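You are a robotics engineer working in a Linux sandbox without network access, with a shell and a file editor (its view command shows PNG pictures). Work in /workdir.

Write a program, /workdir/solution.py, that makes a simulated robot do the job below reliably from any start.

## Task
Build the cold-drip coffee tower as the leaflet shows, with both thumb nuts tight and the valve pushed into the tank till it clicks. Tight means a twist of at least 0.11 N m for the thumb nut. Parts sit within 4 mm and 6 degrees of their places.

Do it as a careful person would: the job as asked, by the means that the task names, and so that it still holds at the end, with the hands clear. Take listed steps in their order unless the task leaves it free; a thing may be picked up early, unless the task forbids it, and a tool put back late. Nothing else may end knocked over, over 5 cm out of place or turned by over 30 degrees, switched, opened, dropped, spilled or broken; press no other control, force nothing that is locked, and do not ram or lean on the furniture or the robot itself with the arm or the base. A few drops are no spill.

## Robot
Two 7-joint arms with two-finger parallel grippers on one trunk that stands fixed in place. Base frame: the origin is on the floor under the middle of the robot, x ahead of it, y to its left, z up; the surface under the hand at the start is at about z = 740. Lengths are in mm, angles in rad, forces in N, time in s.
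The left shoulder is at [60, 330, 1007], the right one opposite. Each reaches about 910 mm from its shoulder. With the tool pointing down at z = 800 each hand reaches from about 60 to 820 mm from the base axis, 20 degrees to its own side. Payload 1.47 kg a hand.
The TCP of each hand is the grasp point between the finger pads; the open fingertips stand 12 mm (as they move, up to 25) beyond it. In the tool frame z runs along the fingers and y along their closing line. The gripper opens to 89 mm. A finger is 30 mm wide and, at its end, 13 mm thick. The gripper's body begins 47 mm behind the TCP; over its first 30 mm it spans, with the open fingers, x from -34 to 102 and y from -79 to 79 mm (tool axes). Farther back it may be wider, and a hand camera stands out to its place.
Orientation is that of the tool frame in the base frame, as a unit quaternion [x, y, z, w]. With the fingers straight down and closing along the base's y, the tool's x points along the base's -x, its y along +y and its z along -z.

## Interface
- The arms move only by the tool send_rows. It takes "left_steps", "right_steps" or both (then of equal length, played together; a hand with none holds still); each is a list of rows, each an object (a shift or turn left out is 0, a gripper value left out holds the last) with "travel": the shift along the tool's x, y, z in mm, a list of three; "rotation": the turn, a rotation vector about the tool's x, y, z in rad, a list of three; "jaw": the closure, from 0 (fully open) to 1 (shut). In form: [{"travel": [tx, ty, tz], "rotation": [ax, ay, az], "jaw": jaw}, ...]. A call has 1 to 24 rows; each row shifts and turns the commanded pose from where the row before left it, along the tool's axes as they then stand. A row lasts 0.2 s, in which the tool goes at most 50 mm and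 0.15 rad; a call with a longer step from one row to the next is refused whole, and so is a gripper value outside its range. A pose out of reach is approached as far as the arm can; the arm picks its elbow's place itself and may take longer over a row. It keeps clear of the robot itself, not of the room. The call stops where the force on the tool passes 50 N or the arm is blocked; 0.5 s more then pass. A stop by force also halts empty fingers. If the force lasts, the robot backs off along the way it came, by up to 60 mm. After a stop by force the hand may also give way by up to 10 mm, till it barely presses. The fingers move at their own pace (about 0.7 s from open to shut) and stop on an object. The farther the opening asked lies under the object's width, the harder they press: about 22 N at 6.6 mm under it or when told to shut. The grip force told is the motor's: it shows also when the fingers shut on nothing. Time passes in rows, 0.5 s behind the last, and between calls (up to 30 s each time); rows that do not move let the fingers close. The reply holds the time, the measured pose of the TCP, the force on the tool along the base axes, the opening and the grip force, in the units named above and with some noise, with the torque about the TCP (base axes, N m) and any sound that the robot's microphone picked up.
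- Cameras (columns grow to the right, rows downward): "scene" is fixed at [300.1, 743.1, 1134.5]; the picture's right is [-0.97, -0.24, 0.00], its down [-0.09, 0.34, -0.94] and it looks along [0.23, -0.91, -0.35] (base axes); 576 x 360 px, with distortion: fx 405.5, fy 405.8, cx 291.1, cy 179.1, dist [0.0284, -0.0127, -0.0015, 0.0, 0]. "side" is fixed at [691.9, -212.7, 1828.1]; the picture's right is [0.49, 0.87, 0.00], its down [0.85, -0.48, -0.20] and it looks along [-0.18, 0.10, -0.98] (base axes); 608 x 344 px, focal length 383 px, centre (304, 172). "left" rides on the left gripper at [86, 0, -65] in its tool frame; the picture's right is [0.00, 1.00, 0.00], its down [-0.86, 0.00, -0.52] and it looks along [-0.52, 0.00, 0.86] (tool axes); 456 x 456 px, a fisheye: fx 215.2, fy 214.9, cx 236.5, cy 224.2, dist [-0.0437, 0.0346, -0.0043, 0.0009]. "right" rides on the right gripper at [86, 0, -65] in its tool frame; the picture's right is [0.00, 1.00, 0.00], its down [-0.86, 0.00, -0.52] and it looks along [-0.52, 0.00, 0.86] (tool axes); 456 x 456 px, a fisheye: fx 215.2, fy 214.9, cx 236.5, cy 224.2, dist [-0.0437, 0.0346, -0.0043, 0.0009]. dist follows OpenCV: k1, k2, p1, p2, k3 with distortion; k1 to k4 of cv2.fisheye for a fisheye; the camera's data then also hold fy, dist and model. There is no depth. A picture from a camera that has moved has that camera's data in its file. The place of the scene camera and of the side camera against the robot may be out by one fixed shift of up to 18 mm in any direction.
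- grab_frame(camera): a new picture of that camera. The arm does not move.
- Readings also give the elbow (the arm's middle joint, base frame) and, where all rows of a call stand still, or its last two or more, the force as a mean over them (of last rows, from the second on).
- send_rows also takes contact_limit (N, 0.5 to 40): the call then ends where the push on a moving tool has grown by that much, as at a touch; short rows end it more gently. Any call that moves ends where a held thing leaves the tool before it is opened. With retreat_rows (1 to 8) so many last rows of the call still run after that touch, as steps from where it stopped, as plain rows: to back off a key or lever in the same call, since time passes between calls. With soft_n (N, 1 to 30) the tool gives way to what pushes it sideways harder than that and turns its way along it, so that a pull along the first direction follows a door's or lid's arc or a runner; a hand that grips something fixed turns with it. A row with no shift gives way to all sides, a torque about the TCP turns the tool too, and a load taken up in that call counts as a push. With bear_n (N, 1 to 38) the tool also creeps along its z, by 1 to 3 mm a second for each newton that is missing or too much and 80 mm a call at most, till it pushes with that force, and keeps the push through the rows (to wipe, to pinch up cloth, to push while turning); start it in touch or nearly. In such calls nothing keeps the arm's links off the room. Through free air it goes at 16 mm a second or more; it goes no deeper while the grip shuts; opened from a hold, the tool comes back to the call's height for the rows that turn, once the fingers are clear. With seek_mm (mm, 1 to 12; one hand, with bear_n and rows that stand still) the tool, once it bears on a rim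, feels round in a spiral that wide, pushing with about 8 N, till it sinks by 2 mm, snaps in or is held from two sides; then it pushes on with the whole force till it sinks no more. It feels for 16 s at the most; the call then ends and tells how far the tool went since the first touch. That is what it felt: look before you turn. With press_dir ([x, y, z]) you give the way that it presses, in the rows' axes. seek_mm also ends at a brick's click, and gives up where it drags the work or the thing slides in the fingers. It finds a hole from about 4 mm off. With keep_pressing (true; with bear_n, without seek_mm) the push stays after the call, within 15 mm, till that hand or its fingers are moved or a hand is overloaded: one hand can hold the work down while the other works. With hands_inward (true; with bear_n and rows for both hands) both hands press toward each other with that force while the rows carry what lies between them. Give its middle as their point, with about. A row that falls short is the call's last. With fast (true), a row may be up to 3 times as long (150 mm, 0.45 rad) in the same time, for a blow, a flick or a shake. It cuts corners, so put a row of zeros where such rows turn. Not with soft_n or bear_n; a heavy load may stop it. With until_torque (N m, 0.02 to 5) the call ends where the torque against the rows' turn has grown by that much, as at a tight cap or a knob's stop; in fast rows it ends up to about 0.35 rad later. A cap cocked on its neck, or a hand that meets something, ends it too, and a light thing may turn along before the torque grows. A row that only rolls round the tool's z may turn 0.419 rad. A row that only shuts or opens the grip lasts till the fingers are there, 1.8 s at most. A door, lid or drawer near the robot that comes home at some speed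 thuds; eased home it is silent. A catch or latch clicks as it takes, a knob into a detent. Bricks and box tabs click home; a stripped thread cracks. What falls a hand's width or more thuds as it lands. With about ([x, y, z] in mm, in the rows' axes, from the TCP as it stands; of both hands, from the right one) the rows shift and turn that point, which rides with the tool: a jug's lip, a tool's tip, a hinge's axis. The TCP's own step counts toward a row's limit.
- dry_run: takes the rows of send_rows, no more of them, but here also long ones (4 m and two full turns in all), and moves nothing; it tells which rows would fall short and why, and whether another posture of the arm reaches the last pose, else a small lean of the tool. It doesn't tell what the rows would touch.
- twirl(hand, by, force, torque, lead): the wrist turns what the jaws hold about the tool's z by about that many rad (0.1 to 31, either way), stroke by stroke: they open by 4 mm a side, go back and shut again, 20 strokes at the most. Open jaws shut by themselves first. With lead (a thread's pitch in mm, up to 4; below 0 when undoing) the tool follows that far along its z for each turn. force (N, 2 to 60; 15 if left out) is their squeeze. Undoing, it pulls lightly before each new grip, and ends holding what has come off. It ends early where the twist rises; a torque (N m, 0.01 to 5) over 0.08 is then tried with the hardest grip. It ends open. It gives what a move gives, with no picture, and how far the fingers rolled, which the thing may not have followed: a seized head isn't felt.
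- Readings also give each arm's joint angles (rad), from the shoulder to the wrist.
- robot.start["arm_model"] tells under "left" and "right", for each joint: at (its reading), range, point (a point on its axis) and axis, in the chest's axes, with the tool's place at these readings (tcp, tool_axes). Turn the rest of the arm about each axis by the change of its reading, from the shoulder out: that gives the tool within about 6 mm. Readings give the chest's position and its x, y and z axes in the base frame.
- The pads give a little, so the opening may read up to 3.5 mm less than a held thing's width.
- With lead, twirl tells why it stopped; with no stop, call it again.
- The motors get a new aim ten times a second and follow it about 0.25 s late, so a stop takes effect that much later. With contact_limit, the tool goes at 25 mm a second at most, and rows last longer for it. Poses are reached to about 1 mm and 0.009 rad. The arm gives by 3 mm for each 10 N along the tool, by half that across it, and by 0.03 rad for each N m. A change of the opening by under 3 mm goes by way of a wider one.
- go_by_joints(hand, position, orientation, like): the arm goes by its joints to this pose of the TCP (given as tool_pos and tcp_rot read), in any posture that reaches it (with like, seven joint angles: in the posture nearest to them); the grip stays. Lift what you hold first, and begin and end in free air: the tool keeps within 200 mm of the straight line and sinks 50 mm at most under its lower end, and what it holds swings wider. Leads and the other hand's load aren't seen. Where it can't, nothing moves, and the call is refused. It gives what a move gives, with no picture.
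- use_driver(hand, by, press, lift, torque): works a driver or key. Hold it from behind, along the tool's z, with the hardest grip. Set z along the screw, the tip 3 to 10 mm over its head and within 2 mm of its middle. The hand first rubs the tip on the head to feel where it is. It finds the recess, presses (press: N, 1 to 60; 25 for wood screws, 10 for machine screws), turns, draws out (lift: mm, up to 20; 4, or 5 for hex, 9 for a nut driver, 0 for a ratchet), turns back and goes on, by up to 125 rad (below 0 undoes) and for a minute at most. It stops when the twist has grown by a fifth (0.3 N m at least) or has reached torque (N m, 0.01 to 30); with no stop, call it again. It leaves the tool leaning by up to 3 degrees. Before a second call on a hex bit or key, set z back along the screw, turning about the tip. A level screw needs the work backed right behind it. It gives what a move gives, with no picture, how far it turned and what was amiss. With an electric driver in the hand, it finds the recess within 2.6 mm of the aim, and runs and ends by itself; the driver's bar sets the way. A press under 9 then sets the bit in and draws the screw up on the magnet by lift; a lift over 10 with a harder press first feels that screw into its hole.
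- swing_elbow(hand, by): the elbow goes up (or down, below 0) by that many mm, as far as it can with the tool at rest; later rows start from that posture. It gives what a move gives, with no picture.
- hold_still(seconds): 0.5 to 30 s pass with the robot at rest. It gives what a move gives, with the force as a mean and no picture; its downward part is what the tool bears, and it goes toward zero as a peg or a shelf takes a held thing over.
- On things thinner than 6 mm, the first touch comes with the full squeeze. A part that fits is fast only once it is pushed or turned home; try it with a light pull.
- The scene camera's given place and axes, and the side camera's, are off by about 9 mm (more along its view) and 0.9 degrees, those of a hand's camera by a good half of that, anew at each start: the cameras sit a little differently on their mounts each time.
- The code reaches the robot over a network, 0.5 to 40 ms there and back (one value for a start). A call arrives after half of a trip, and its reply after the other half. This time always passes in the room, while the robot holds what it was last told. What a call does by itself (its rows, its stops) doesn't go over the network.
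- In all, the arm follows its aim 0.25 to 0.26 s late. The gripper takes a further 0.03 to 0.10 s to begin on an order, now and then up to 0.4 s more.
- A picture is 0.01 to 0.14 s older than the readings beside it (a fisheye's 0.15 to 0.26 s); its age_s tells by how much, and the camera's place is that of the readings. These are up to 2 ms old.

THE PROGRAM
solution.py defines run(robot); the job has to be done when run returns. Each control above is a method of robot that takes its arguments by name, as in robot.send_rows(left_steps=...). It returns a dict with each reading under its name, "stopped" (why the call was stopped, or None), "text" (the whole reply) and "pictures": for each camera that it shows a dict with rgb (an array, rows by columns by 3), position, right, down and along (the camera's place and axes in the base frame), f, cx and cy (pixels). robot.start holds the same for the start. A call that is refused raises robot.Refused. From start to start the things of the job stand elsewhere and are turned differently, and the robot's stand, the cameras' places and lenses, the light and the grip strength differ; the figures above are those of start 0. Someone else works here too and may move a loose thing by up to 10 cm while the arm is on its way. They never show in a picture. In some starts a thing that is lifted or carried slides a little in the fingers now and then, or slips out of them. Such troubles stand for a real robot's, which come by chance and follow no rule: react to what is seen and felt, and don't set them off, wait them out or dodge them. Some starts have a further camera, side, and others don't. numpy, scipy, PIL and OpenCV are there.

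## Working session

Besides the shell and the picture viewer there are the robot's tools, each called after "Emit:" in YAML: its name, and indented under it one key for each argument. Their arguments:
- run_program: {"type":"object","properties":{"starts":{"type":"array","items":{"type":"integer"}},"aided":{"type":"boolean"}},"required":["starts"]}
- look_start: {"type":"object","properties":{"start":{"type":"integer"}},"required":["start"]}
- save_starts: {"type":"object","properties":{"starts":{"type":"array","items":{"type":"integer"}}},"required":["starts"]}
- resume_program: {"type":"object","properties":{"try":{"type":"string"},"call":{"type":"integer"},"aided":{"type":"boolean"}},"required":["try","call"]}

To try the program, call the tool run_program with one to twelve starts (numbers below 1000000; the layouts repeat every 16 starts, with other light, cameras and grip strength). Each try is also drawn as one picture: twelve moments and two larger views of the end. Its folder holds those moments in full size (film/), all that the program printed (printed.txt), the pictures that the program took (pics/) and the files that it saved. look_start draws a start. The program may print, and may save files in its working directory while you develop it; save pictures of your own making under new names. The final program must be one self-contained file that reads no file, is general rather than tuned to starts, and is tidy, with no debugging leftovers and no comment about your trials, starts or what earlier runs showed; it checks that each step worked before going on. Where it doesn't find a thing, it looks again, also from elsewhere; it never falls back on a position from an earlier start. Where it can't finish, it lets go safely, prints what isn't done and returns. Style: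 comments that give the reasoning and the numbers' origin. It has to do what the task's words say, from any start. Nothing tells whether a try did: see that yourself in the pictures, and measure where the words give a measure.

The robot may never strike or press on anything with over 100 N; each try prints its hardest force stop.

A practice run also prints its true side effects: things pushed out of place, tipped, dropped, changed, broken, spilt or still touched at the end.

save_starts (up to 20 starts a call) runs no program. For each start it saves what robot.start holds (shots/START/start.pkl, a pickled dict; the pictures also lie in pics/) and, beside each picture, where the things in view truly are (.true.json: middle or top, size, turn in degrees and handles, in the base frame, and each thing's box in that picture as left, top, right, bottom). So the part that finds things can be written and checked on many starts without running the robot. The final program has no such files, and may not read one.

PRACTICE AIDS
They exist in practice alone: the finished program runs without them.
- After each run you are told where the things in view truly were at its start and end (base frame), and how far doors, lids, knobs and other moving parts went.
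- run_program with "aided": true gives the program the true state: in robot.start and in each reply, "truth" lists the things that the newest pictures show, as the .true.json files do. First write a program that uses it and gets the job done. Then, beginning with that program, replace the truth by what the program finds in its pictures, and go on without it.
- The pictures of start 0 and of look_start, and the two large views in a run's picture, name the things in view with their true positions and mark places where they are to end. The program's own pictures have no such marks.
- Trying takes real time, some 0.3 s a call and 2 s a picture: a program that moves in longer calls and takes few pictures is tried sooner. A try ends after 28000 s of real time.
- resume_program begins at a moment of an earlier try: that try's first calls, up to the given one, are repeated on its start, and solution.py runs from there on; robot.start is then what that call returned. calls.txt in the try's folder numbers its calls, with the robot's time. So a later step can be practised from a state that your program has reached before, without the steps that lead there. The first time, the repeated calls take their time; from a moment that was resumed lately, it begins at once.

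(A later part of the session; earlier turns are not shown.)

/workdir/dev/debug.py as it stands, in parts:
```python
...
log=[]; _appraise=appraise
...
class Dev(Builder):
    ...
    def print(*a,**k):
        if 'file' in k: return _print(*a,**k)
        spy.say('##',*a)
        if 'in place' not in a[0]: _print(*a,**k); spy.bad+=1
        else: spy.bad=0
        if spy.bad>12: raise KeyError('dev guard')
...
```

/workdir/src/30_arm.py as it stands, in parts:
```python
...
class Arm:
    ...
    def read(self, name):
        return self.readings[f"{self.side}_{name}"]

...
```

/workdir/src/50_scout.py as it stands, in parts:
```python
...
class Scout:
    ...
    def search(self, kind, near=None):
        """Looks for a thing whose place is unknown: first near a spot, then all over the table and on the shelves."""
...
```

Emit:
run_program:
  starts: [105,106,107,110,111,112,115,117,118,120,124,125]
  aided: true

```text
start 105: the program ran to its end; ended at 1336 s after 644 calls; force stops 0; side effects: none; picture: runs/037_start105/film.png
truly, at the start (base frame, mm): drip stand middle [508.0, -64.0, 864.0], turned 8.0 degrees; small carafe middle [432.0, -316.0, 785.0], turned 27.0 degrees; oak shelf middle [590.0, 145.0, 765.0], turned -90.0 degrees; grounds chamber middle [664.0, -241.0, 775.0], turned 175.0 degrees; filter disc middle [449.0, -564.0, 759.0], turned 125.0 degrees; drip spreader middle [538.0, -448.0, 756.0], turned 24.0 degrees; black shelf middle [685.0, 145.0, 765.0], turned -90.0 degrees; water tank middle [569.0, -181.0, 788.0], turned 97.0 degrees; tank lid middle [488.0, 304.0, 749.0], turned 22.0 degrees; thumb nut middle [428.0, 160.0, 757.0], turned 85.0 degrees; thumb nut middle [485.0, 184.0, 757.0], turned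 39.0 degrees; drip valve middle [635.0, -445.0, 809.0], turned -90.0 degrees; shelf board middle [575.0, 145.0, 750.0], turned -90.0 degrees; glassware board middle [575.0, -385.0, 762.0], turned -90.0 degrees
truly, at the end (base frame, mm): drip stand middle [507.0, -64.0, 864.0], turned 8.0 degrees; small carafe middle [507.0, -64.0, 799.0], turned 53.0 degrees; oak shelf middle [507.0, -64.0, 880.0], turned -172.0 degrees; grounds chamber middle [506.0, -64.0, 885.0], turned -171.0 degrees; filter disc middle [507.0, -65.0, 890.0], turned 163.0 degrees; drip spreader middle [506.0, -64.0, 921.0], turned 74.0 degrees; black shelf middle [508.0, -64.0, 970.0], turned -172.0 degrees; water tank middle [509.0, -64.0, 997.0], turned 109.0 degrees; tank lid middle [509.0, -64.0, 1047.0], turned 7.0 degrees; thumb nut middle [442.0, -73.0, 985.0], turned 97.0 degrees; thumb nut middle [573.0, -55.0, 985.0], turned -55.0 degrees; drip valve middle [509.0, -64.0, 1019.0], turned -30.0 degrees
Setback: the oak shelf has left the fingers.
Looking for the oak shelf again.
The tower is built.
sim 1336 real 1988 cpu 114

start 106: the program ran to its end; ended at 2351 s after 1484 calls; force stops 0; side effects: none; picture: runs/037_start106/film.png
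truly, at the start (base frame, mm): drip stand middle [468.0, -52.0, 864.0], turned 86.0 degrees; small carafe middle [514.0, -331.0, 785.0], turned 174.0 degrees; oak shelf middle [540.0, 195.0, 765.0], turned -90.0 degrees; grounds chamber middle [562.0, -485.0, 764.0], turned 28.0 degrees; filter disc middle [587.0, -299.0, 767.0], turned 99.0 degrees; drip spreader middle [684.0, -479.0, 748.0], turned 49.0 degrees; black shelf middle [635.0, 195.0, 765.0], turned -90.0 degrees; water tank middle [619.0, -205.0, 796.0], turned -28.0 degrees; tank lid middle [445.0, 176.0, 756.0], turned 69.0 degrees; thumb nut middle [450.0, 323.0, 754.0], turned -173.0 degrees; thumb nut middle [353.0, 134.0, 753.0], turned 69.0 degrees; drip valve middle [594.0, -363.0, 809.0], turned -87.0 degrees; shelf board middle [525.0, 195.0, 750.0], turned -90.0 degrees; glassware board middle [530.0, -306.0, 762.0], turned -87.0 degrees
truly, at the end (base frame, mm): drip stand middle [465.0, -56.0, 864.0], turned 86.0 degrees; small carafe middle [466.0, -57.0, 799.0], turned 177.0 degrees; oak shelf middle [466.0, -56.0, 880.0], turned -94.0 degrees; grounds chamber middle [466.0, -56.0, 885.0], turned 165.0 degrees; filter disc middle [466.0, -56.0, 890.0], turned 109.0 degrees; drip spreader middle [466.0, -55.0, 921.0], turned 107.0 degrees; black shelf middle [465.0, -56.0, 970.0], turned -93.0 degrees; water tank middle [465.0, -55.0, 997.0], turned -14.0 degrees; tank lid middle [465.0, -55.0, 1047.0], turned 54.0 degrees; thumb nut middle [461.0, -122.0, 985.0], turned 80.0 degrees; thumb nut middle [469.0, 10.0, 985.0], turned 70.0 degrees; drip valve middle [465.0, -55.0, 1019.0], turned -57.0 degrees
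Setback: the carafe stops 13 mm above its place.
Looking for the carafe again.
Setback: the carafe stops 18 mm above its place.
Looking for the carafe again.
The tower is built.
sim 2351 real 3668 cpu 154

start 107: the program ran to its end; ended at 1476 s after 708 calls; force stops 0; side effects: none; picture: runs/037_start107/film.png
truly, at the start (base frame, mm): drip stand middle [565.0, -227.0, 864.0], turned -83.0 degrees; small carafe middle [657.0, -656.0, 777.0], turned -161.0 degrees; oak shelf middle [640.0, 45.0, 765.0], turned -90.0 degrees; grounds chamber middle [697.0, -466.0, 783.0], turned 106.0 degrees; filter disc middle [639.0, -547.0, 767.0], turned 32.0 degrees; drip spreader middle [570.0, -604.0, 756.0], turned 148.0 degrees; black shelf middle [735.0, 45.0, 765.0], turned -90.0 degrees; water tank middle [703.0, -154.0, 788.0], turned 169.0 degrees; tank lid middle [466.0, 100.0, 756.0], turned 1.0 degrees; thumb nut middle [579.0, 67.0, 757.0], turned 85.0 degrees; thumb nut middle [556.0, 189.0, 749.0], turned -10.0 degrees; drip valve middle [685.0, -545.0, 809.0], turned -90.0 degrees; shelf board middle [625.0, 45.0, 750.0], turned -90.0 degrees
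truly, at the end (base frame, mm): drip stand middle [565.0, -227.0, 864.0], turned -82.0 degrees; small carafe middle [565.0, -227.0, 799.0], turned -115.0 degrees; oak shelf middle [565.0, -227.0, 880.0], turned -82.0 degrees; grounds chamber middle [566.0, -227.0, 885.0], turned 152.0 degrees; filter disc middle [567.0, -227.0, 890.0], turned 4.0 degrees; drip spreader middle [566.0, -226.0, 921.0], turned 133.0 degrees; black shelf middle [565.0, -226.0, 970.0], turned -82.0 degrees; water tank middle [565.0, -225.0, 997.0], turned 63.0 degrees; tank lid middle [565.0, -226.0, 1047.0], turned -104.0 degrees; thumb nut middle [556.0, -162.0, 985.0], turned 105.0 degrees; thumb nut middle [574.0, -292.0, 985.0], turned -89.0 degrees; drip valve middle [565.0, -225.0, 1019.0], turned -15.0 degrees
Looking for the water tank again.
Looking for the water tank again.
The tower is built.
sim 1476 real 2372 cpu 141

start 110: the program ran to its end; ended at 1457 s after 711 calls; force stops 0; side effects: none; picture: runs/037_start110/film.png
truly, at the start (base frame, mm): drip stand middle [561.0, -211.0, 864.0], turned -93.0 degrees; small carafe middle [477.0, -511.0, 785.0], turned 150.0 degrees; oak shelf middle [640.0, 45.0, 765.0], turned -90.0 degrees; grounds chamber middle [556.0, -367.0, 783.0], turned -31.0 degrees; filter disc middle [499.0, -671.0, 759.0], turned -100.0 degrees; drip spreader middle [620.0, -582.0, 756.0], turned -56.0 degrees; black shelf middle [735.0, 45.0, 765.0], turned -90.0 degrees; water tank middle [735.0, -299.0, 788.0], turned 111.0 degrees; tank lid middle [556.0, 32.0, 756.0], turned 43.0 degrees; thumb nut middle [495.0, 151.0, 757.0], turned -124.0 degrees; thumb nut middle [554.0, 179.0, 749.0], turned -98.0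 degrees; drip valve middle [685.0, -545.0, 809.0], turned -90.0 degrees; shelf board middle [625.0, 45.0, 750.0], turned -90.0 degrees
truly, at the end (base frame, mm): drip stand middle [561.0, -211.0, 864.0], turned -94.0 degrees; small carafe middle [562.0, -211.0, 799.0], turned 177.0 degrees; oak shelf middle [562.0, -210.0, 880.0], turned -94.0 degrees; grounds chamber middle [562.0, -210.0, 885.0], turned -17.0 degrees; filter disc middle [562.0, -210.0, 890.0], turned -101.0 degrees; drip spreader middle [563.0, -210.0, 921.0], turned -41.0 degrees; black shelf middle [562.0, -211.0, 970.0], turned -94.0 degrees; water tank middle [562.0, -211.0, 997.0], turned 96.0 degrees; tank lid middle [562.0, -211.0, 1047.0], turned 124.0 degrees; thumb nut middle [565.0, -145.0, 985.0], turned 147.0 degrees; thumb nut middle [557.0, -276.0, 985.0], turned 124.0 degrees; drip valve middle [562.0, -211.0, 1019.0], turned 31.0 degrees
Setback: the tank lid has left the fingers.
Looking for the tank lid again.
The tower is built.
sim 1457 real 2256 cpu 138

start 111: the program ran to its end; ended at 1324 s after 636 calls; force stops 0; side effects: none; picture: runs/037_start111/film.png
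truly, at the start (base frame, mm): drip stand middle [525.0, -173.0, 864.0], turned 120.0 degrees; small carafe middle [580.0, -439.0, 785.0], turned -102.0 degrees; oak shelf middle [590.0, 95.0, 765.0], turned -90.0 degrees; grounds chamber middle [718.0, -219.0, 775.0], turned -74.0 degrees; filter disc middle [632.0, -570.0, 763.0], turned -16.0 degrees; drip spreader middle [495.0, -356.0, 756.0], turned -136.0 degrees; black shelf middle [685.0, 95.0, 765.0], turned -90.0 degrees; water tank middle [693.0, -129.0, 788.0], turned -15.0 degrees; tank lid middle [437.0, 61.0, 756.0], turned 42.0 degrees; thumb nut middle [592.0, 257.0, 749.0], turned -41.0 degrees; thumb nut middle [516.0, 93.0, 757.0], turned 59.0 degrees; drip valve middle [635.0, -495.0, 809.0], turned -90.0 degrees; shelf board middle [575.0, 95.0, 750.0], turned -90.0 degrees; glassware board middle [575.0, -435.0, 762.0], turned -90.0 degrees; scrap tray middle [635.0, 410.0, 755.0], turned -90.0 degrees; tower leaflet middle [872.0, -176.0, 873.0], turned -90.0 degrees
truly, at the end (base frame, mm): drip stand middle [525.0, -172.0, 864.0], turned 120.0 degrees; small carafe middle [525.0, -171.0, 799.0], turned -117.0 degrees; oak shelf middle [525.0, -171.0, 880.0], turned -60.0 degrees; grounds chamber middle [526.0, -170.0, 885.0], turned -73.0 degrees; filter disc middle [526.0, -170.0, 890.0], turned 56.0 degrees; drip spreader middle [525.0, -171.0, 921.0], turned -45.0 degrees; black shelf middle [524.0, -172.0, 970.0], turned -60.0 degrees; water tank middle [524.0, -172.0, 997.0], turned 30.0 degrees; tank lid middle [525.0, -172.0, 1047.0], turned 12.0 degrees; thumb nut middle [558.0, -229.0, 985.0], turned -166.0 degrees; thumb nut middle [491.0, -115.0, 985.0], turned 78.0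 degrees; drip valve middle [524.0, -172.0, 1019.0], turned -105.0 degrees
The tower is built.
sim 1324 real 1983 cpu 117

start 112: the program ran to its end; ended at 1310 s after 607 calls; force stops 0; side effects: none; picture: runs/037_start112/film.png
truly, at the start (base frame, mm): drip stand middle [528.0, -130.0, 864.0], turned -90.0 degrees; small carafe middle [456.0, -346.0, 785.0], turned 100.0 degrees; oak shelf middle [537.0, 128.0, 765.0], turned -94.0 degrees; grounds chamber middle [672.0, -462.0, 783.0], turned 26.0 degrees; filter disc middle [604.0, -542.0, 759.0], turned -161.0 degrees; drip spreader middle [481.0, -555.0, 748.0], turned -45.0 degrees; black shelf middle [632.0, 121.0, 765.0], turned -94.0 degrees; water tank middle [647.0, -181.0, 788.0], turned 44.0 degrees; tank lid middle [384.0, 279.0, 753.0], turned 72.0 degrees; thumb nut middle [599.0, 260.0, 752.0], turned 171.0 degrees; thumb nut middle [491.0, 249.0, 757.0], turned -106.0 degrees; drip valve middle [585.0, -445.0, 809.0], turned -90.0 degrees; shelf board middle [522.0, 129.0, 750.0], turned -94.0 degrees; glassware board middle [525.0, -385.0, 762.0], turned -90.0 degrees
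truly, at the end (base frame, mm): drip stand middle [526.0, -130.0, 864.0], turned -89.0 degrees; small carafe middle [526.0, -130.0, 799.0], turned 161.0 degrees; oak shelf middle [527.0, -130.0, 880.0], turned -89.0 degrees; grounds chamber middle [528.0, -130.0, 885.0], turned 42.0 degrees; filter disc middle [528.0, -130.0, 890.0], turned -145.0 degrees; drip spreader middle [528.0, -130.0, 921.0], turned -14.0 degrees; black shelf middle [526.0, -129.0, 970.0], turned -89.0 degrees; water tank middle [526.0, -130.0, 997.0], turned 71.0 degrees; tank lid middle [525.0, -130.0, 1047.0], turned -44.0 degrees; thumb nut middle [528.0, -196.0, 985.0], turned 89.0 degrees; thumb nut middle [525.0, -64.0, 985.0], turned -87.0 degrees; drip valve middle [526.0, -130.0, 1019.0], turned -125.0 degrees
Looking for the water tank again.
The tower is built.
sim 1310 real 1991 cpu 135

start 115: the program ran to its end; ended at 242 s after 135 calls; force stops 0; side effects: none; picture: runs/037_start115/film.png
truly, at the start (base frame, mm): drip stand middle [438.0, -105.0, 864.0], turned 59.0 degrees; small carafe middle [295.0, -305.0, 782.0], turned 127.0 degrees; oak shelf middle [494.0, 166.0, 765.0], turned -89.0 degrees; grounds chamber middle [602.0, -64.0, 775.0], turned -36.0 degrees; filter disc middle [427.0, -460.0, 767.0], turned 39.0 degrees; drip spreader middle [550.0, -511.0, 754.0], turned 25.0 degrees; black shelf middle [589.0, 167.0, 765.0], turned -89.0 degrees; water tank middle [548.0, -279.0, 796.0], turned 142.0 degrees; tank lid middle [315.0, 94.0, 755.0], turned 161.0 degrees; thumb nut middle [509.0, 303.0, 753.0], turned -169.0 degrees; thumb nut middle [399.0, 251.0, 757.0], turned -142.0 degrees; drip valve middle [535.0,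 -445.0, 809.0], turned -90.0 degrees; shelf board middle [479.0, 166.0, 750.0], turned -89.0 degrees; glassware board middle [475.0, -385.0, 762.0], turned -90.0 degrees; tower leaflet middle [762.0, -135.0, 873.0], turned -91.0 degrees
truly, at the end (base frame, mm): drip stand middle [438.0, -105.0, 864.0], turned 59.0 degrees; small carafe middle [295.0, -305.0, 782.0], turned 127.0 degrees; oak shelf middle [494.0, 166.0, 765.0], turned -89.0 degrees; grounds chamber middle [602.0, -64.0, 775.0], turned -36.0 degrees; filter disc middle [427.0, -460.0, 767.0], turned 39.0 degrees; drip spreader middle [550.0, -511.0, 754.0], turned 25.0 degrees; black shelf middle [589.0, 167.0, 765.0], turned -89.0 degrees; water tank middle [548.0, -279.0, 796.0], turned 142.0 degrees; tank lid middle [315.0, 94.0, 755.0], turned 161.0 degrees; thumb nut middle [509.0, 303.0, 753.0], turned -169.0 degrees; thumb nut middle [399.0, 251.0, 757.0], turned -142.0 degrees; drip valve middle [535.0, -445.0, 809.0], turned -90.0 degrees; glassware board middle [475.0, -385.0, 762.0], turned -90.0 degrees
Setback: there is no free way for the arm.
Setback: there is no free way for the arm.
Setback: there is no free way for the arm.
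Setback: there is no free way for the arm.
Setback: there is no free way for the arm.
Setback: there is no free way for the arm.
Setback: there is no free way for the arm.
Setback: there is no free way for the arm.
Setback: there is no free way for the arm.
Giving up: the same step has failed again and again
The left hand can't be taken out of the way: there is no free way for the arm.
Not done: carafe, oak shelf, grounds chamber, filter disc, drip spreader, black shelf, thumb nut, thumb nut, water tank, drip valve, tank lid.
sim 242 real 390 cpu 50

start 117: the program ran to its end; ended at 1371 s after 642 calls; force stops 0; side effects: none; picture: runs/037_start117/film.png
truly, at the start (base frame, mm): drip stand middle [596.0, 14.0, 864.0], turned -23.0 degrees; small carafe middle [514.0, -428.0, 782.0], turned 162.0 degrees; oak shelf middle [640.0, 245.0, 765.0], turned -90.0 degrees; grounds chamber middle [595.0, -145.0, 775.0], turned -160.0 degrees; filter disc middle [705.0, -432.0, 759.0], turned 158.0 degrees; drip spreader middle [761.0, -318.0, 756.0], turned 2.0 degrees; black shelf middle [735.0, 245.0, 765.0], turned -90.0 degrees; water tank middle [619.0, -310.0, 796.0], turned -39.0 degrees; tank lid middle [467.0, 190.0, 756.0], turned 2.0 degrees; thumb nut middle [576.0, 283.0, 757.0], turned 153.0 degrees; thumb nut middle [456.0, 358.0, 753.0], turned -161.0 degrees; drip valve middle [685.0, -345.0, 809.0], turned -90.0 degrees; glassware board middle [625.0, -285.0, 762.0], turned -90.0 degrees; shelf board middle [625.0, 245.0, 750.0], turned -90.0 degrees
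truly, at the end (base frame, mm): drip stand middle [534.0, 27.0, 864.0], turned -16.0 degrees; small carafe middle [535.0, 28.0, 799.0], turned -124.0 degrees; oak shelf middle [534.0, 27.0, 880.0], turned -16.0 degrees; grounds chamber middle [534.0, 27.0, 885.0], turned 169.0 degrees; filter disc middle [535.0, 27.0, 890.0], turned 153.0 degrees; drip spreader middle [535.0, 26.0, 921.0], turned 122.0 degrees; black shelf middle [533.0, 27.0, 970.0], turned -16.0 degrees; water tank middle [533.0, 27.0, 997.0], turned -24.0 degrees; tank lid middle [533.0, 28.0, 1047.0], turned -11.0 degrees; thumb nut middle [470.0, 45.0, 985.0], turned 121.0 degrees; thumb nut middle [597.0, 9.0, 985.0], turned 44.0 degrees; drip valve middle [533.0, 27.0, 1019.0], turned -135.0 degrees
The tower is built.
sim 1371 real 2076 cpu 134

start 118: the program ran to its end; ended at 1305 s after 579 calls; force stops 0; side effects: none; picture: runs/037_start118/film.png
truly, at the start (base frame, mm): drip stand middle [560.0, -203.0, 864.0], turned -19.0 degrees; small carafe middle [536.0, -591.0, 777.0], turned -50.0 degrees; oak shelf middle [532.0, 116.0, 765.0], turned -87.0 degrees; grounds chamber middle [456.0, -365.0, 783.0], turned 63.0 degrees; filter disc middle [594.0, -403.0, 767.0], turned 64.0 degrees; drip spreader middle [672.0, -415.0, 756.0], turned 89.0 degrees; black shelf middle [627.0, 120.0, 765.0], turned -87.0 degrees; water tank middle [503.0, -494.0, 796.0], turned -108.0 degrees; tank lid middle [430.0, 82.0, 756.0], turned -80.0 degrees; thumb nut middle [459.0, 152.0, 757.0], turned -166.0 degrees; thumb nut middle [342.0, 36.0, 752.0], turned -81.0 degrees; drip valve middle [585.0, -495.0, 809.0], turned -90.0 degrees; glassware board middle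 [525.0, -435.0, 762.0], turned -90.0 degrees; shelf board middle [517.0, 115.0, 750.0], turned -87.0 degrees
truly, at the end (base frame, mm): drip stand middle [560.0, -203.0, 864.0], turned -20.0 degrees; small carafe middle [559.0, -203.0, 799.0], turned -25.0 degrees; oak shelf middle [561.0, -203.0, 880.0], turned 160.0 degrees; grounds chamber middle [562.0, -203.0, 885.0], turned 44.0 degrees; filter disc middle [562.0, -204.0, 890.0], turned 54.0 degrees; drip spreader middle [562.0, -204.0, 921.0], turned 88.0 degrees; black shelf middle [559.0, -203.0, 970.0], turned -20.0 degrees; water tank middle [559.0, -202.0, 997.0], turned -78.0 degrees; tank lid middle [558.0, -202.0, 1047.0], turned -111.0 degrees; thumb nut middle [498.0, -181.0, 985.0], turned 72.0 degrees; thumb nut middle [622.0, -225.0, 985.0], turned -142.0 degrees; drip valve middle [559.0, -202.0, 1019.0], turned -45.0 degrees
The tower is built.
sim 1305 real 2001 cpu 159

start 120: the program ran to its end; ended at 1282 s after 612 calls; force stops 0; side effects: none; picture: runs/037_start120/film.png
truly, at the start (base frame, mm): drip stand middle [554.0, -79.0, 864.0], turned 0.0 degrees; small carafe middle [697.0, -373.0, 785.0], turned 138.0 degrees; oak shelf middle [592.0, 150.0, 765.0], turned -87.0 degrees; grounds chamber middle [571.0, -455.0, 783.0], turned 90.0 degrees; filter disc middle [442.0, -297.0, 767.0], turned 63.0 degrees; drip spreader middle [417.0, -459.0, 755.0], turned -169.0 degrees; black shelf middle [687.0, 155.0, 765.0], turned -87.0 degrees; water tank middle [693.0, -193.0, 788.0], turned 148.0 degrees; tank lid middle [550.0, 331.0, 749.0], turned 105.0 degrees; thumb nut middle [405.0, 222.0, 754.0], turned -152.0 degrees; thumb nut middle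 [527.0, 179.0, 757.0], turned 103.0 degrees; drip valve middle [640.0, -411.0, 809.0], turned -88.0 degrees; glassware board middle [579.0, -353.0, 762.0], turned -88.0 degrees; shelf board middle [577.0, 149.0, 750.0], turned -87.0 degrees
truly, at the end (base frame, mm): drip stand middle [555.0, -81.0, 864.0], turned 0.0 degrees; small carafe middle [556.0, -81.0, 799.0], turned 138.0 degrees; oak shelf middle [556.0, -82.0, 880.0], turned 180.0 degrees; grounds chamber middle [555.0, -82.0, 885.0], turned 165.0 degrees; filter disc middle [555.0, -82.0, 890.0], turned 3.0 degrees; drip spreader middle [556.0, -82.0, 921.0], turned -4.0 degrees; black shelf middle [556.0, -82.0, 970.0], turned 0.0 degrees; water tank middle [556.0, -82.0, 997.0], turned 164.0 degrees; tank lid middle [555.0, -82.0, 1047.0], turned -179.0 degrees; thumb nut middle [489.0, -81.0, 985.0], turned -166.0 degrees; thumb nut middle [621.0, -81.0, 985.0], turned -7.0 degrees; drip valve middle [556.0, -82.0, 1019.0], turned -103.0 degrees
The tower is built.
sim 1282 real 2011 cpu 122

start 124: the program ran to its end; ended at 1336 s after 651 calls; force stops 0; side effects: none; picture: runs/037_start124/film.png
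truly, at the start (base frame, mm): drip stand middle [471.0, -57.0, 864.0], turned 179.0 degrees; small carafe middle [480.0, -304.0, 785.0], turned 101.0 degrees; oak shelf middle [549.0, 176.0, 765.0], turned -91.0 degrees; grounds chamber middle [743.0, -415.0, 764.0], turned -81.0 degrees; filter disc middle [512.0, -506.0, 759.0], turned -71.0 degrees; drip spreader middle [676.0, -322.0, 756.0], turned -110.0 degrees; black shelf middle [644.0, 174.0, 765.0], turned -91.0 degrees; water tank middle [623.0, -53.0, 788.0], turned -162.0 degrees; tank lid middle [364.0, 161.0, 754.0], turned -77.0 degrees; thumb nut middle [411.0, 334.0, 749.0], turned -18.0 degrees; thumb nut middle [414.0, 248.0, 757.0], turned 101.0 degrees; drip valve middle [585.0, -395.0, 809.0], turned -90.0 degrees; glassware board middle [525.0, -335.0, 762.0], turned -90.0 degrees; shelf board middle [534.0, 177.0, 750.0], turned -91.0 degrees
truly, at the end (base frame, mm): drip stand middle [471.0, -57.0, 864.0], turned 179.0 degrees; small carafe middle [471.0, -57.0, 799.0], turned 131.0 degrees; oak shelf middle [472.0, -56.0, 880.0], turned -1.0 degrees; grounds chamber middle [471.0, -57.0, 885.0], turned -131.0 degrees; filter disc middle [470.0, -58.0, 890.0], turned 49.0 degrees; drip spreader middle [471.0, -57.0, 921.0], turned -65.0 degrees; black shelf middle [470.0, -57.0, 970.0], turned -1.0 degrees; water tank middle [471.0, -58.0, 997.0], turned -147.0 degrees; tank lid middle [472.0, -58.0, 1047.0], turned -131.0 degrees; thumb nut middle [537.0, -58.0, 985.0], turned -38.0 degrees; thumb nut middle [405.0, -56.0, 985.0], turned 18.0 degrees; drip valve middle [471.0, -58.0, 1019.0], turned 0.0 degrees
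The tower is built.
sim 1336 real 2120 cpu 114

start 125: the program ran to its end; ended at 1618 s after 747 calls; force stops 0; side effects: none; picture: runs/037_start125/film.png
truly, at the start (base frame, mm): drip stand middle [587.0, -181.0, 864.0], turned 52.0 degrees; small carafe middle [627.0, -563.0, 783.0], turned -150.0 degrees; oak shelf middle [643.0, 84.0, 765.0], turned -91.0 degrees; grounds chamber middle [739.0, -154.0, 775.0], turned -138.0 degrees; filter disc middle [459.0, -380.0, 763.0], turned 132.0 degrees; drip spreader middle [549.0, -405.0, 756.0], turned -137.0 degrees; black shelf middle [738.0, 83.0, 765.0], turned -91.0 degrees; water tank middle [795.0, -472.0, 788.0], turned -41.0 degrees; tank lid middle [538.0, 102.0, 756.0], turned -173.0 degrees; thumb nut middle [693.0, 211.0, 754.0], turned -108.0 degrees; thumb nut middle [471.0, 241.0, 749.0], turned -173.0 degrees; drip valve middle [688.0, -493.0, 809.0], turned -92.0 degrees; shelf board middle [628.0, 85.0, 750.0], turned -91.0 degrees; glassware board middle [631.0, -431.0, 762.0], turned -92.0 degrees; scrap tray middle [685.0, 410.0, 755.0], turned -90.0 degrees
truly, at the end (base frame, mm): drip stand middle [587.0, -180.0, 864.0], turned 52.0 degrees; small carafe middle [587.0, -180.0, 799.0], turned -145.0 degrees; oak shelf middle [587.0, -181.0, 880.0], turned 52.0 degrees; grounds chamber middle [586.0, -182.0, 885.0], turned -168.0 degrees; filter disc middle [587.0, -183.0, 890.0], turned 175.0 degrees; drip spreader middle [587.0, -183.0, 921.0], turned -92.0 degrees; black shelf middle [586.0, -181.0, 970.0], turned -128.0 degrees; water tank middle [586.0, -181.0, 997.0], turned 34.0 degrees; tank lid middle [586.0, -181.0, 1047.0], turned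 156.0 degrees; thumb nut middle [627.0, -128.0, 985.0], turned 118.0 degrees; thumb nut middle [546.0, -232.0, 985.0], turned 72.0 degrees; drip valve middle [586.0, -181.0, 1019.0], turned -77.0 degrees
Setback: the thumb nut has left the fingers.
Looking for the thumb nut again.
The tower is built.
sim 1618 real 2521 cpu 280
```

```bash
cd /workdir; cut -c1-250 runs/037_start115/log.txt | head -40; ls runs/037_start115; cut -c1-420 runs/037_start106/log.txt | sed -n 1,62p | grep -v survey
```

```text
4 8     elbow right [ 0.39 -0.92 -0.49  2.16 -0.4   1.82 -1.07] [-0.35 -0.74 -0.14  2.18 -0.09  1.69 -1.51] -> [-0.12 -0.77 -0.26  2.18 -0.19  1.71 -1.38] 1223.1 1253.1 plan 1259 tool [-0.1  0.3 -0.2] 1.3 s 
25 41     elbow left [ 1.33 -1.41 -0.51  2.05 -0.73  2.33 -0.36] [-0.35 -0.74 -0.14  2.18 -0.09  1.69 -1.51] -> [-0.11 -0.76 -0.27  2.17 -0.18  1.72 -1.38] 1100.7 1256.5 plan 1259 tool [-0.4 -0.2 -0.3] 2.0 s 
67 117     elbow right [-0.89  0.4   1.48  2.13 -0.48  1.03 -0.35] [ 0.48  0.06  0.    2.15 -0.    0.94 -0.71] -> [-0.78  0.2   1.3   2.14 -0.23  0.96 -0.53] 1273.7 1289.5 plan 1297 tool [-0.3  0.1  0.1] 1.0 s 
90 156 survey glassware board [ 474. -384.  762.] err [-0.6  1.1 -0. ] tilt 0/0 yaw 0.4
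90 156 survey shelf board [478. 167. 750.] err [-0.8  0.9 -0. ] tilt 0/0 yaw -0.3
90 156 survey stand [ 437. -105.  864.] err [-0.8 -0.1  0. ] tilt 0/0 yaw -0.2
90 156 survey oak shelf [493. 165. 765.] err [-0.8 -0.7  0.5] tilt 0/0 yaw -0.4
90 156 survey black shelf [589. 166. 765.] err [-0.5 -1.1  0.5] tilt 0/0 yaw -0.5
90 156 survey leaflet [ 744. -136.  872.] err [-17.7  -0.6  -1.4] tilt 60/0 yaw -0.2
90 156 survey scrap tray [534. 458. 755.] err [-0.7 -2.3 -0. ] tilt 0/0 yaw 0.3
90 156 survey drip valve [ 535. -445.  809.] err [-0.5  0.1  0.2] tilt 0/0
90 156 survey thumb nut [400. 252. 757.] err [0.8 0.5 0.1] tilt 0/0
90 156 survey thumb nut [510. 304. 753.] err [0.7 0.7 0.4] tilt 90/90
90 156 survey grounds chamber [601. -64. 775.] err [-0.9 -0.4 -0. ] tilt 0/0
90 156 survey carafe [ 294. -305.  781.] err [-0.9 -0.  -0.6] tilt 11/12
90 156 survey water tank [ 547. -279.  797.] err [-0.7 -0.2  0.6] tilt 0/0
90 156 survey tank lid [315.  95. 755.] err [0.1 0.7 0.1] tilt 20/18
90 156 survey drip spreader [ 549. -513.  755.] err [-0.7 -1.7  1. ] tilt 21/28
90 156 survey filter disc [ 427. -460.  767.] err [-0.5  0.2 -0. ] tilt 0/0
94 188     elbow right [-1.24 -1.22  0.78  2.25  1.04  1.89  1.54] [ 0.15 -0.59  0.11  2.36  0.27  1.2   2.24] -> [-0.13 -0.62  0.31  2.35  0.41  1.25  2.12] 1144.6 1275.1 plan 1280 tool [ 0.1 -0.4  0. ] 1.7 s 
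111 208   tower True 6  c 0.51 err [-1.   0.4  0. ] tilt 0/0 yaw -0.2 | host err [-1.   0.4  0. ] tilt 0/0 yaw -0.2
111 208 == reach
111 208 == carafe
115 224     elbow left [-1.18 -1.14  1.93  1.24  0.88  1.27 -1.74] [ 1.28  0.76  0.02  1.27 -0.24  1.06 -1.22] -> [-1.52 -0.81  2.67  1.28  0.17  1.06 -1.42] 1116.2 1177.7 plan 1184 tool [0.4 0.1 0.3] 1.4 s 
117 225   confirm True 1 [(0.36, 12), (0.36, 12)] err [ 1.   1.4 -1.1] tilt 12/12
117 225   grasp left slant -0 roll 0 hold [-0.   0.  58.6] cost -10.5 [-1.5 -0.8  2.7  1.3  0.2  1.1 -1.4]
117 225     astray left [-1.52 -0.81  2.66  1.28  0.17  1.06 -1.42] [ 1.29  0.76  0.02  1.27 -0.25  1.07 -1.17] 9.3
117 225 ## Setback: there is no free way for the arm.
119 227     astray left [-1.52 -0.81  2.66  1.28  0.17  1.06 -1.42] [-0.35 -0.74 -0.14  2.18 -0.09  1.69 -1.51] 994.0
119 227 ## Setback: there is no free way for the arm.
121 229     astray left [-1.52 -0.81  2.66  1.28  0.17  1.06 -1.42] [-0.35 -0.74 -0.14  2.18 -0.09  1.69 -1.51] 994.0
121 229 ## Setback: there is no free way for the arm.
123 230     astray left [-1.52 -0.81  2.66  1.28  0.17  1.06 -1.42] [-0.35 -0.74 -0.14  2.18 -0.09  1.69 -1.51] 994.0
123 230 ## Setback: there is no free way for the arm.
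125 232     astray left [-1.52 -0.81  2.66  1.28  0.17  1.06 -1.42] [-0.35 -0.74 -0.14  2.18 -0.09  1.69 -1.51] 994.0
125 232 ## Setback: there is no free way for the arm.
127 234     astray left [-1.52 -0.81  2.66  1.28  0.17  1.06 -1.42] [-0.35 -0.74 -0.14  2.18 -0.09  1.69 -1.51] 994.0
127 234 ## Setback: there is no free way for the arm.
129 236     astray left [-1.52 -0.81  2.66  1.28  0.17  1.06 -1.42] [-0.35 -0.74 -0.14  2.18 -0.09  1.69 -1.51] 994.0
129 236 ## Setback: there is no free way for the arm.
calls.txt
d001_survey.pkl
d002_tower.pkl
d003_confirm.pkl
film
film.png
log.txt
pics
printed.txt
solution.py
state111.pkl
24 40     elbow left [ 1.02 -1.23 -0.57  2.09 -0.64  2.12 -0.61] [-0.35 -0.74 -0.14  2.18 -0.09  1.69 -1.51] -> [-0.16 -0.76 -0.23  2.18 -0.16  1.71 -1.4 ] 1146.4 1252.3 plan 1259 tool [-0.2  0.3 -0.1] 1.8 s 
66 113     elbow right [-0.04  0.73  0.94  1.48 -0.6   1.24 -0.26] [ 0.61  0.52  0.02  1.49 -0.01  1.13 -0.6 ] -> [ 0.26  0.57  0.48  1.49 -0.28  1.15 -0.44] 1202.5 1233.1 plan 1234 tool [ 0.2 -0.2 -0.3] 1.2 s 
85 148     elbow left [-0.83  0.47  1.33  2.01 -0.53  1.07 -0.85] [ 0.34  0.14  0.02  2.04 -0.    0.96 -1.22] -> [-0.57  0.25  0.99  2.03 -0.26  0.98 -1.04] 1261.4 1283.3 plan 1289 tool [-0.5  0.1 -0.6] 1.1 s 
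94 183     elbow right [-1.19 -1.09  0.92  2.12  1.07  1.77  1.65] [ 0.3  -0.4   0.07  2.23  0.23  1.13  2.31] -> [-0.2  -0.45  0.49  2.2   0.43  1.2   2.15] 1173.0 1288.8 plan 1297 tool [ 0.2 -0.5  0.3] 1.7 s 
111 204   tower True 6  c 0.51 err [-0.7  0.7 -0. ] tilt 0/0 yaw 0.1 | host err [-0.7  0.7 -0. ] tilt 0/0 yaw 0.1
111 204 == reach
111 204 == carafe
120 218   confirm True 3 [(0.42, 0), (0.42, 0), (0.43, 0)] err [-0.5  0.7  0.5] tilt 0/0
120 218   grasp right slant -0 roll 0 hold [-0.   0.  58.6] cost -10.2 [-0.7  0.2  0.7  2.2 -0.2  0.8 -2.9]
125 228   held gap 55.2
134 243   grip change [2.6 0.  4.2] [ 0.  -2.7  0. ] c 0.32 err [-1.4  2.3  5.2] tilt 3/0 | prior err [0.4 0.4 9.4] tilt 0/0
134 243   tower True 3  c 0.31 err [-1.5  1.3  0. ] tilt 0/0 yaw 0.0 | host err [-1.5  1.3  0. ] tilt 0/0 yaw 0.0
403 505 ## Setback: the carafe stops 13 mm above its place.
403 505   set down [573.1 -45.  740. ]
406 510   grip change [-2.4  0.   4.1] [ 0.  -0.8  0. ] c 0.30 err [-0.7  1.4  0.9] tilt 1/1 | prior err [-2.3  2.9  5.2] tilt 0/1
409 518   let go: off plan [-0.4  1.2  1.2] pokes [28.7, 32.5, 28.9, 30.9, 28.8, 31.9, 28.4, 32.1, 28.0, 31.5, 28.2, 30.6, 28.0, 31.3, 28.2, 30.4, 27.6, 30.3, 28.0, 30.3, 27.6, 31.4, 31.4, 35.3, 27.6, 31.1, 27.4, 30.0, 27.6, 29.9, 27.5, 30.8, 27.5, 29.6, 27.4, 29.7, 27.6, 29.6, 27.4, 29.7, 27.3, 30.5, 27.4, 29.4, 27.5, 30.0, 27.5, 30.5, 27.7, 31.0, 27.6, 30.5, 27.4, 29.8, 27.5, 31.0, 27.4, 29.9, 27.4, 30.4, 27.6, 29.
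431 551   tower True 6  c 0.51 err [0.3 0.6 0. ] tilt 0/0 yaw 0.1 | host err [0.3 0.6 0. ] tilt 0/0 yaw 0.1
431 551 == carafe
440 565   confirm False 3 [(0.22, 0)] err [-0.9 -0.   0.5] tilt 0/0
440 565 ## Looking for the carafe again.
458 592   found again carafe [574. -45. 777.] err [-0.4  0.2  0.5] tilt 0/0
458 592   grasp right slant -0 roll 0 hold [-0.   0.  58.6] cost -7.6 [ 0.7  0.3 -0.2  1.8  0.1  1.   2.4]
463 602   held gap 54.9
472 618   grip change [0. 0. 0.] [0. 0. 0.] c 0.20 err [0.2 0.  6.6] tilt 0/0 | prior err [0.2 0.  6.6] tilt 0/0
472 618   tower True 3  c 0.34 err [ 1.  -0.5  0. ] tilt 0/0 yaw 0.2 | host err [ 1.  -0.5  0. ] tilt 0/0 yaw 0.2
781 918 ## Setback: the carafe stops 18 mm above its place.
781 918   set down [573.1 -45.  740. ]
784 923   grip change [4.3 0.  8.4] [-0.  -1.2 -0. ] c 0.00 err [ 1.2 -2.8  3.7] tilt 1/9 | prior err [ 0.1  1.4 12.1] tilt 0/9
786 927   let go: off plan [0.8 0.4 6.8] pokes [32.9, 36.7, 33.1, 36.4, 33.0, 35.9, 33.3, 36.0, 33.2, 35.2, 33.1, 36.3, 33.1, 36.0, 33.2, 34.5, 33.0, 36.0, 33.0, 35.6, 33.2, 36.6, 33.3, 36.1, 33.0, 36.3, 33.1, 35.8, 33.2, 35.6, 33.2, 35.6, 33.1, 35.2, 33.2, 36.8, 33.0, 35.8, 33.1, 37.2, 33.0, 35.5, 34.8, 38.8, 37.2, 40.6, 37.4, 39.9, 32.8, 35.2, 33.2, 36.0, 33.0, 35.6, 33.1, 35.5, 33.5, 37.0, 32.7, 35.3, 33.0, 35.9, 
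807 954   tower True 6  c 0.51 err [0.2 0.6 0. ] tilt 0/0 yaw 0.3 | host err [0.2 0.6 0. ] tilt 0/0 yaw 0.3
807 954 == carafe
816 969   confirm False 3 [] err [-0.9 -6.   0.5] tilt 0/0
816 969   stray carafe err [-0.9 -6.   0.5] tilt 0/0
816 969 ## Looking for the carafe again.
834 995   found again carafe [574. -39. 777.] err [-0.2  0.2  0.5] tilt 0/0
843 1010   confirm True 3 [(0.38, 0), (0.39, 0), (0.36, 0)] err [-0.6 -0.5  0.5] tilt 0/0
843 1010   grasp right slant -0 roll 0 hold [-0.   0.  58.6] cost -8.3 [ 0.9  0.6 -0.5  1.5  0.3  1.   1.2]
848 1019   held gap 55.4
857 1032   grip change [0. 0. 0.] [0. 0. 0.] c 0.29 err [-0.5  0.8  2.5] tilt 0/0 | prior err [-0.5  0.8  2.5] tilt 0/0
857 1032   tower True 3  c 0.29 err [ 0.9 -0.3  0. ] tilt 0/0 yaw 0.2 | host err [ 0.9 -0.3  0. ] tilt 0/0 yaw 0.2
864 1044   let go: off plan [0.2 0.2 3.3] pokes [28.8, 32.1, 25.3]
875 1061   tower True 3  c 0.38 err [ 0.8 -0.6  0. ] tilt 0/0 yaw 0.0 | host err [ 0.8 -0.6  0. ] tilt 0/0 yaw 0.0
875 1061   seat c 0.41 err [ 0.4 -0.2  0.7] tilt 0/0 z 22.2 cpu 82
875 1061 ## The carafe is in place.
875 1061 == reach
875 1061 == oak shelf
```

```bash
cd /workdir; cat > dev/grips.py <<'E'
import glob,re,sys,numpy as np
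np.set_printoptions(precision=1,suppress=True)
R={}
for f in sorted(glob.glob('/workdir/runs/0[23]*/log.txt')):
    run=f.split('/')[3]
    if run<'026': continue
    kind=None; L=open(f).read().split('\n')
    for i,l in enumerate(L):
        m=re.search(r'== (.*)',l)
        if m and m[1] not in('reach','tighten'): kind=m[1]
        m=re.search(r'grip change \[(.*?)\] \[(.*?)\] c (\S+) err \[(.*?)\].*prior err \[(.*?)\]',l)
        if m:
            v=lambda s:np.array(s.split(),float)
            nxt=next((x for x in L[i:] if 'pokes' in x),''); 
            R.setdefault(kind,[]).append((run,v(m[1]),float(m[3]),v(m[4]),v(m[5]),nxt.split('pokes')[-1].count(',')+1))
for k,r in R.items():
    bad=[x for x in r if np.linalg.norm(x[3])>3 or np.linalg.norm(x[4])>3]
    print(k,len(r),len(bad))
    if k in sys.argv[1:]:
        for x in bad: print('  ',x[0],'change',x[1],'c',x[2],'post',x[3],'prior',x[4],'pokes',x[5])
E
python dev/grips.py carafe "drip spreader" "water tank" "grounds chamber" "tank lid"; grep -h -e '^[0-9]* [0-9]*   let go' runs/03[0137]*/log.txt | awk -F'pokes' '{n=gsub(",",",",$2); print n+1}' | sort -n | uniq -c
```

```text
carafe 55 6
   026_start29 change [-5.4  0.  14.8] c 0.42 post [ 0.4  0.1 -0.5] prior [ 0.4  5.4 14.4] pokes 1
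   030_start65 change [-3.7 -0.1  2.6] c 0.4 post [ 2.  -2.9 -0.5] prior [-0.2  1.1 -0.1] pokes 1
   037_start106 change [2.6 0.  4.2] c 0.32 post [-1.4  2.3  5.2] prior [0.4 0.4 9.4] pokes 134
   037_start106 change [-2.4  0.   4.1] c 0.3 post [-0.7  1.4  0.9] prior [-2.3  2.9  5.2] pokes 134
   037_start106 change [0. 0. 0.] c 0.2 post [0.2 0.  6.6] prior [0.2 0.  6.6] pokes 154
   037_start106 change [4.3 0.  8.4] c 0.0 post [ 1.2 -2.8  3.7] prior [ 0.1  1.4 12.1] pokes 154
oak shelf 50 7
grounds chamber 49 2
   030_start65 change [0. 0. 0.] c 0.21 post [-0.2  0.   3.3] prior [-0.2  0.   3.3] pokes 1
   037_start106 change [0. 0. 0.] c 0.35 post [-1.5  0.8  2.8] prior [-1.5  0.8  2.8] pokes 1
filter disc 49 5
drip spreader 54 5
   026_start29 change [ 0.6  0.4 -6.4] c 0.19 post [ 0.8 -0.4  1.7] prior [ 0.1 -0.2 -4.8] pokes 86
   030_start74 change [-2.   0.1 -6.4] c 0.07 post [ 0.1 -1.9 -4.4] prior [ -0.    0.2 -10.9] pokes 1
   030_start74 change [ 0.2 -0.  -9.7] c 0.0 post [-1.6 -1.4 -1.5] prior [ -1.8  -1.6 -11.2] pokes 1
   031_start80 change [-1.5  0.  -2.6] c 0.18 post [ 0.2  1.8 -1. ] prior [ 0.2  0.3 -3.6] pokes 3
   031_start85 change [-0.6  0.2 -2.2] c 0.08 post [ 0.8 -0.2 -3.9] prior [ 0.2  0.  -6.1] pokes 1
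black shelf 62 8
thumb nut 111 7
water tank 44 1
   031_start80 change [0.8 0.4 3.6] c 0.07 post [-3.  -0.3  7.6] prior [-3.9  1.3 10.9] pokes 109
drip valve 45 4
tank lid 44 2
   030_start67 change [1.2 0.2 4.2] c 0.37 post [-0.2  0.6  0. ] prior [0.9 0.3 4.2] pokes 1
   031_start83 change [4.1 0.4 0.1] c 0.46 post [ 0.8 -0.2  0.2] prior [ 1.4 -4.3  0.3] pokes 1
    328 1
     36 3
     15 5
      6 7
      5 9
      5 11
      2 13
      3 15
      1 19
      1 25
      1 29
      1 75
      1 84
      1 87
      1 109
      1 134
      1 154
```

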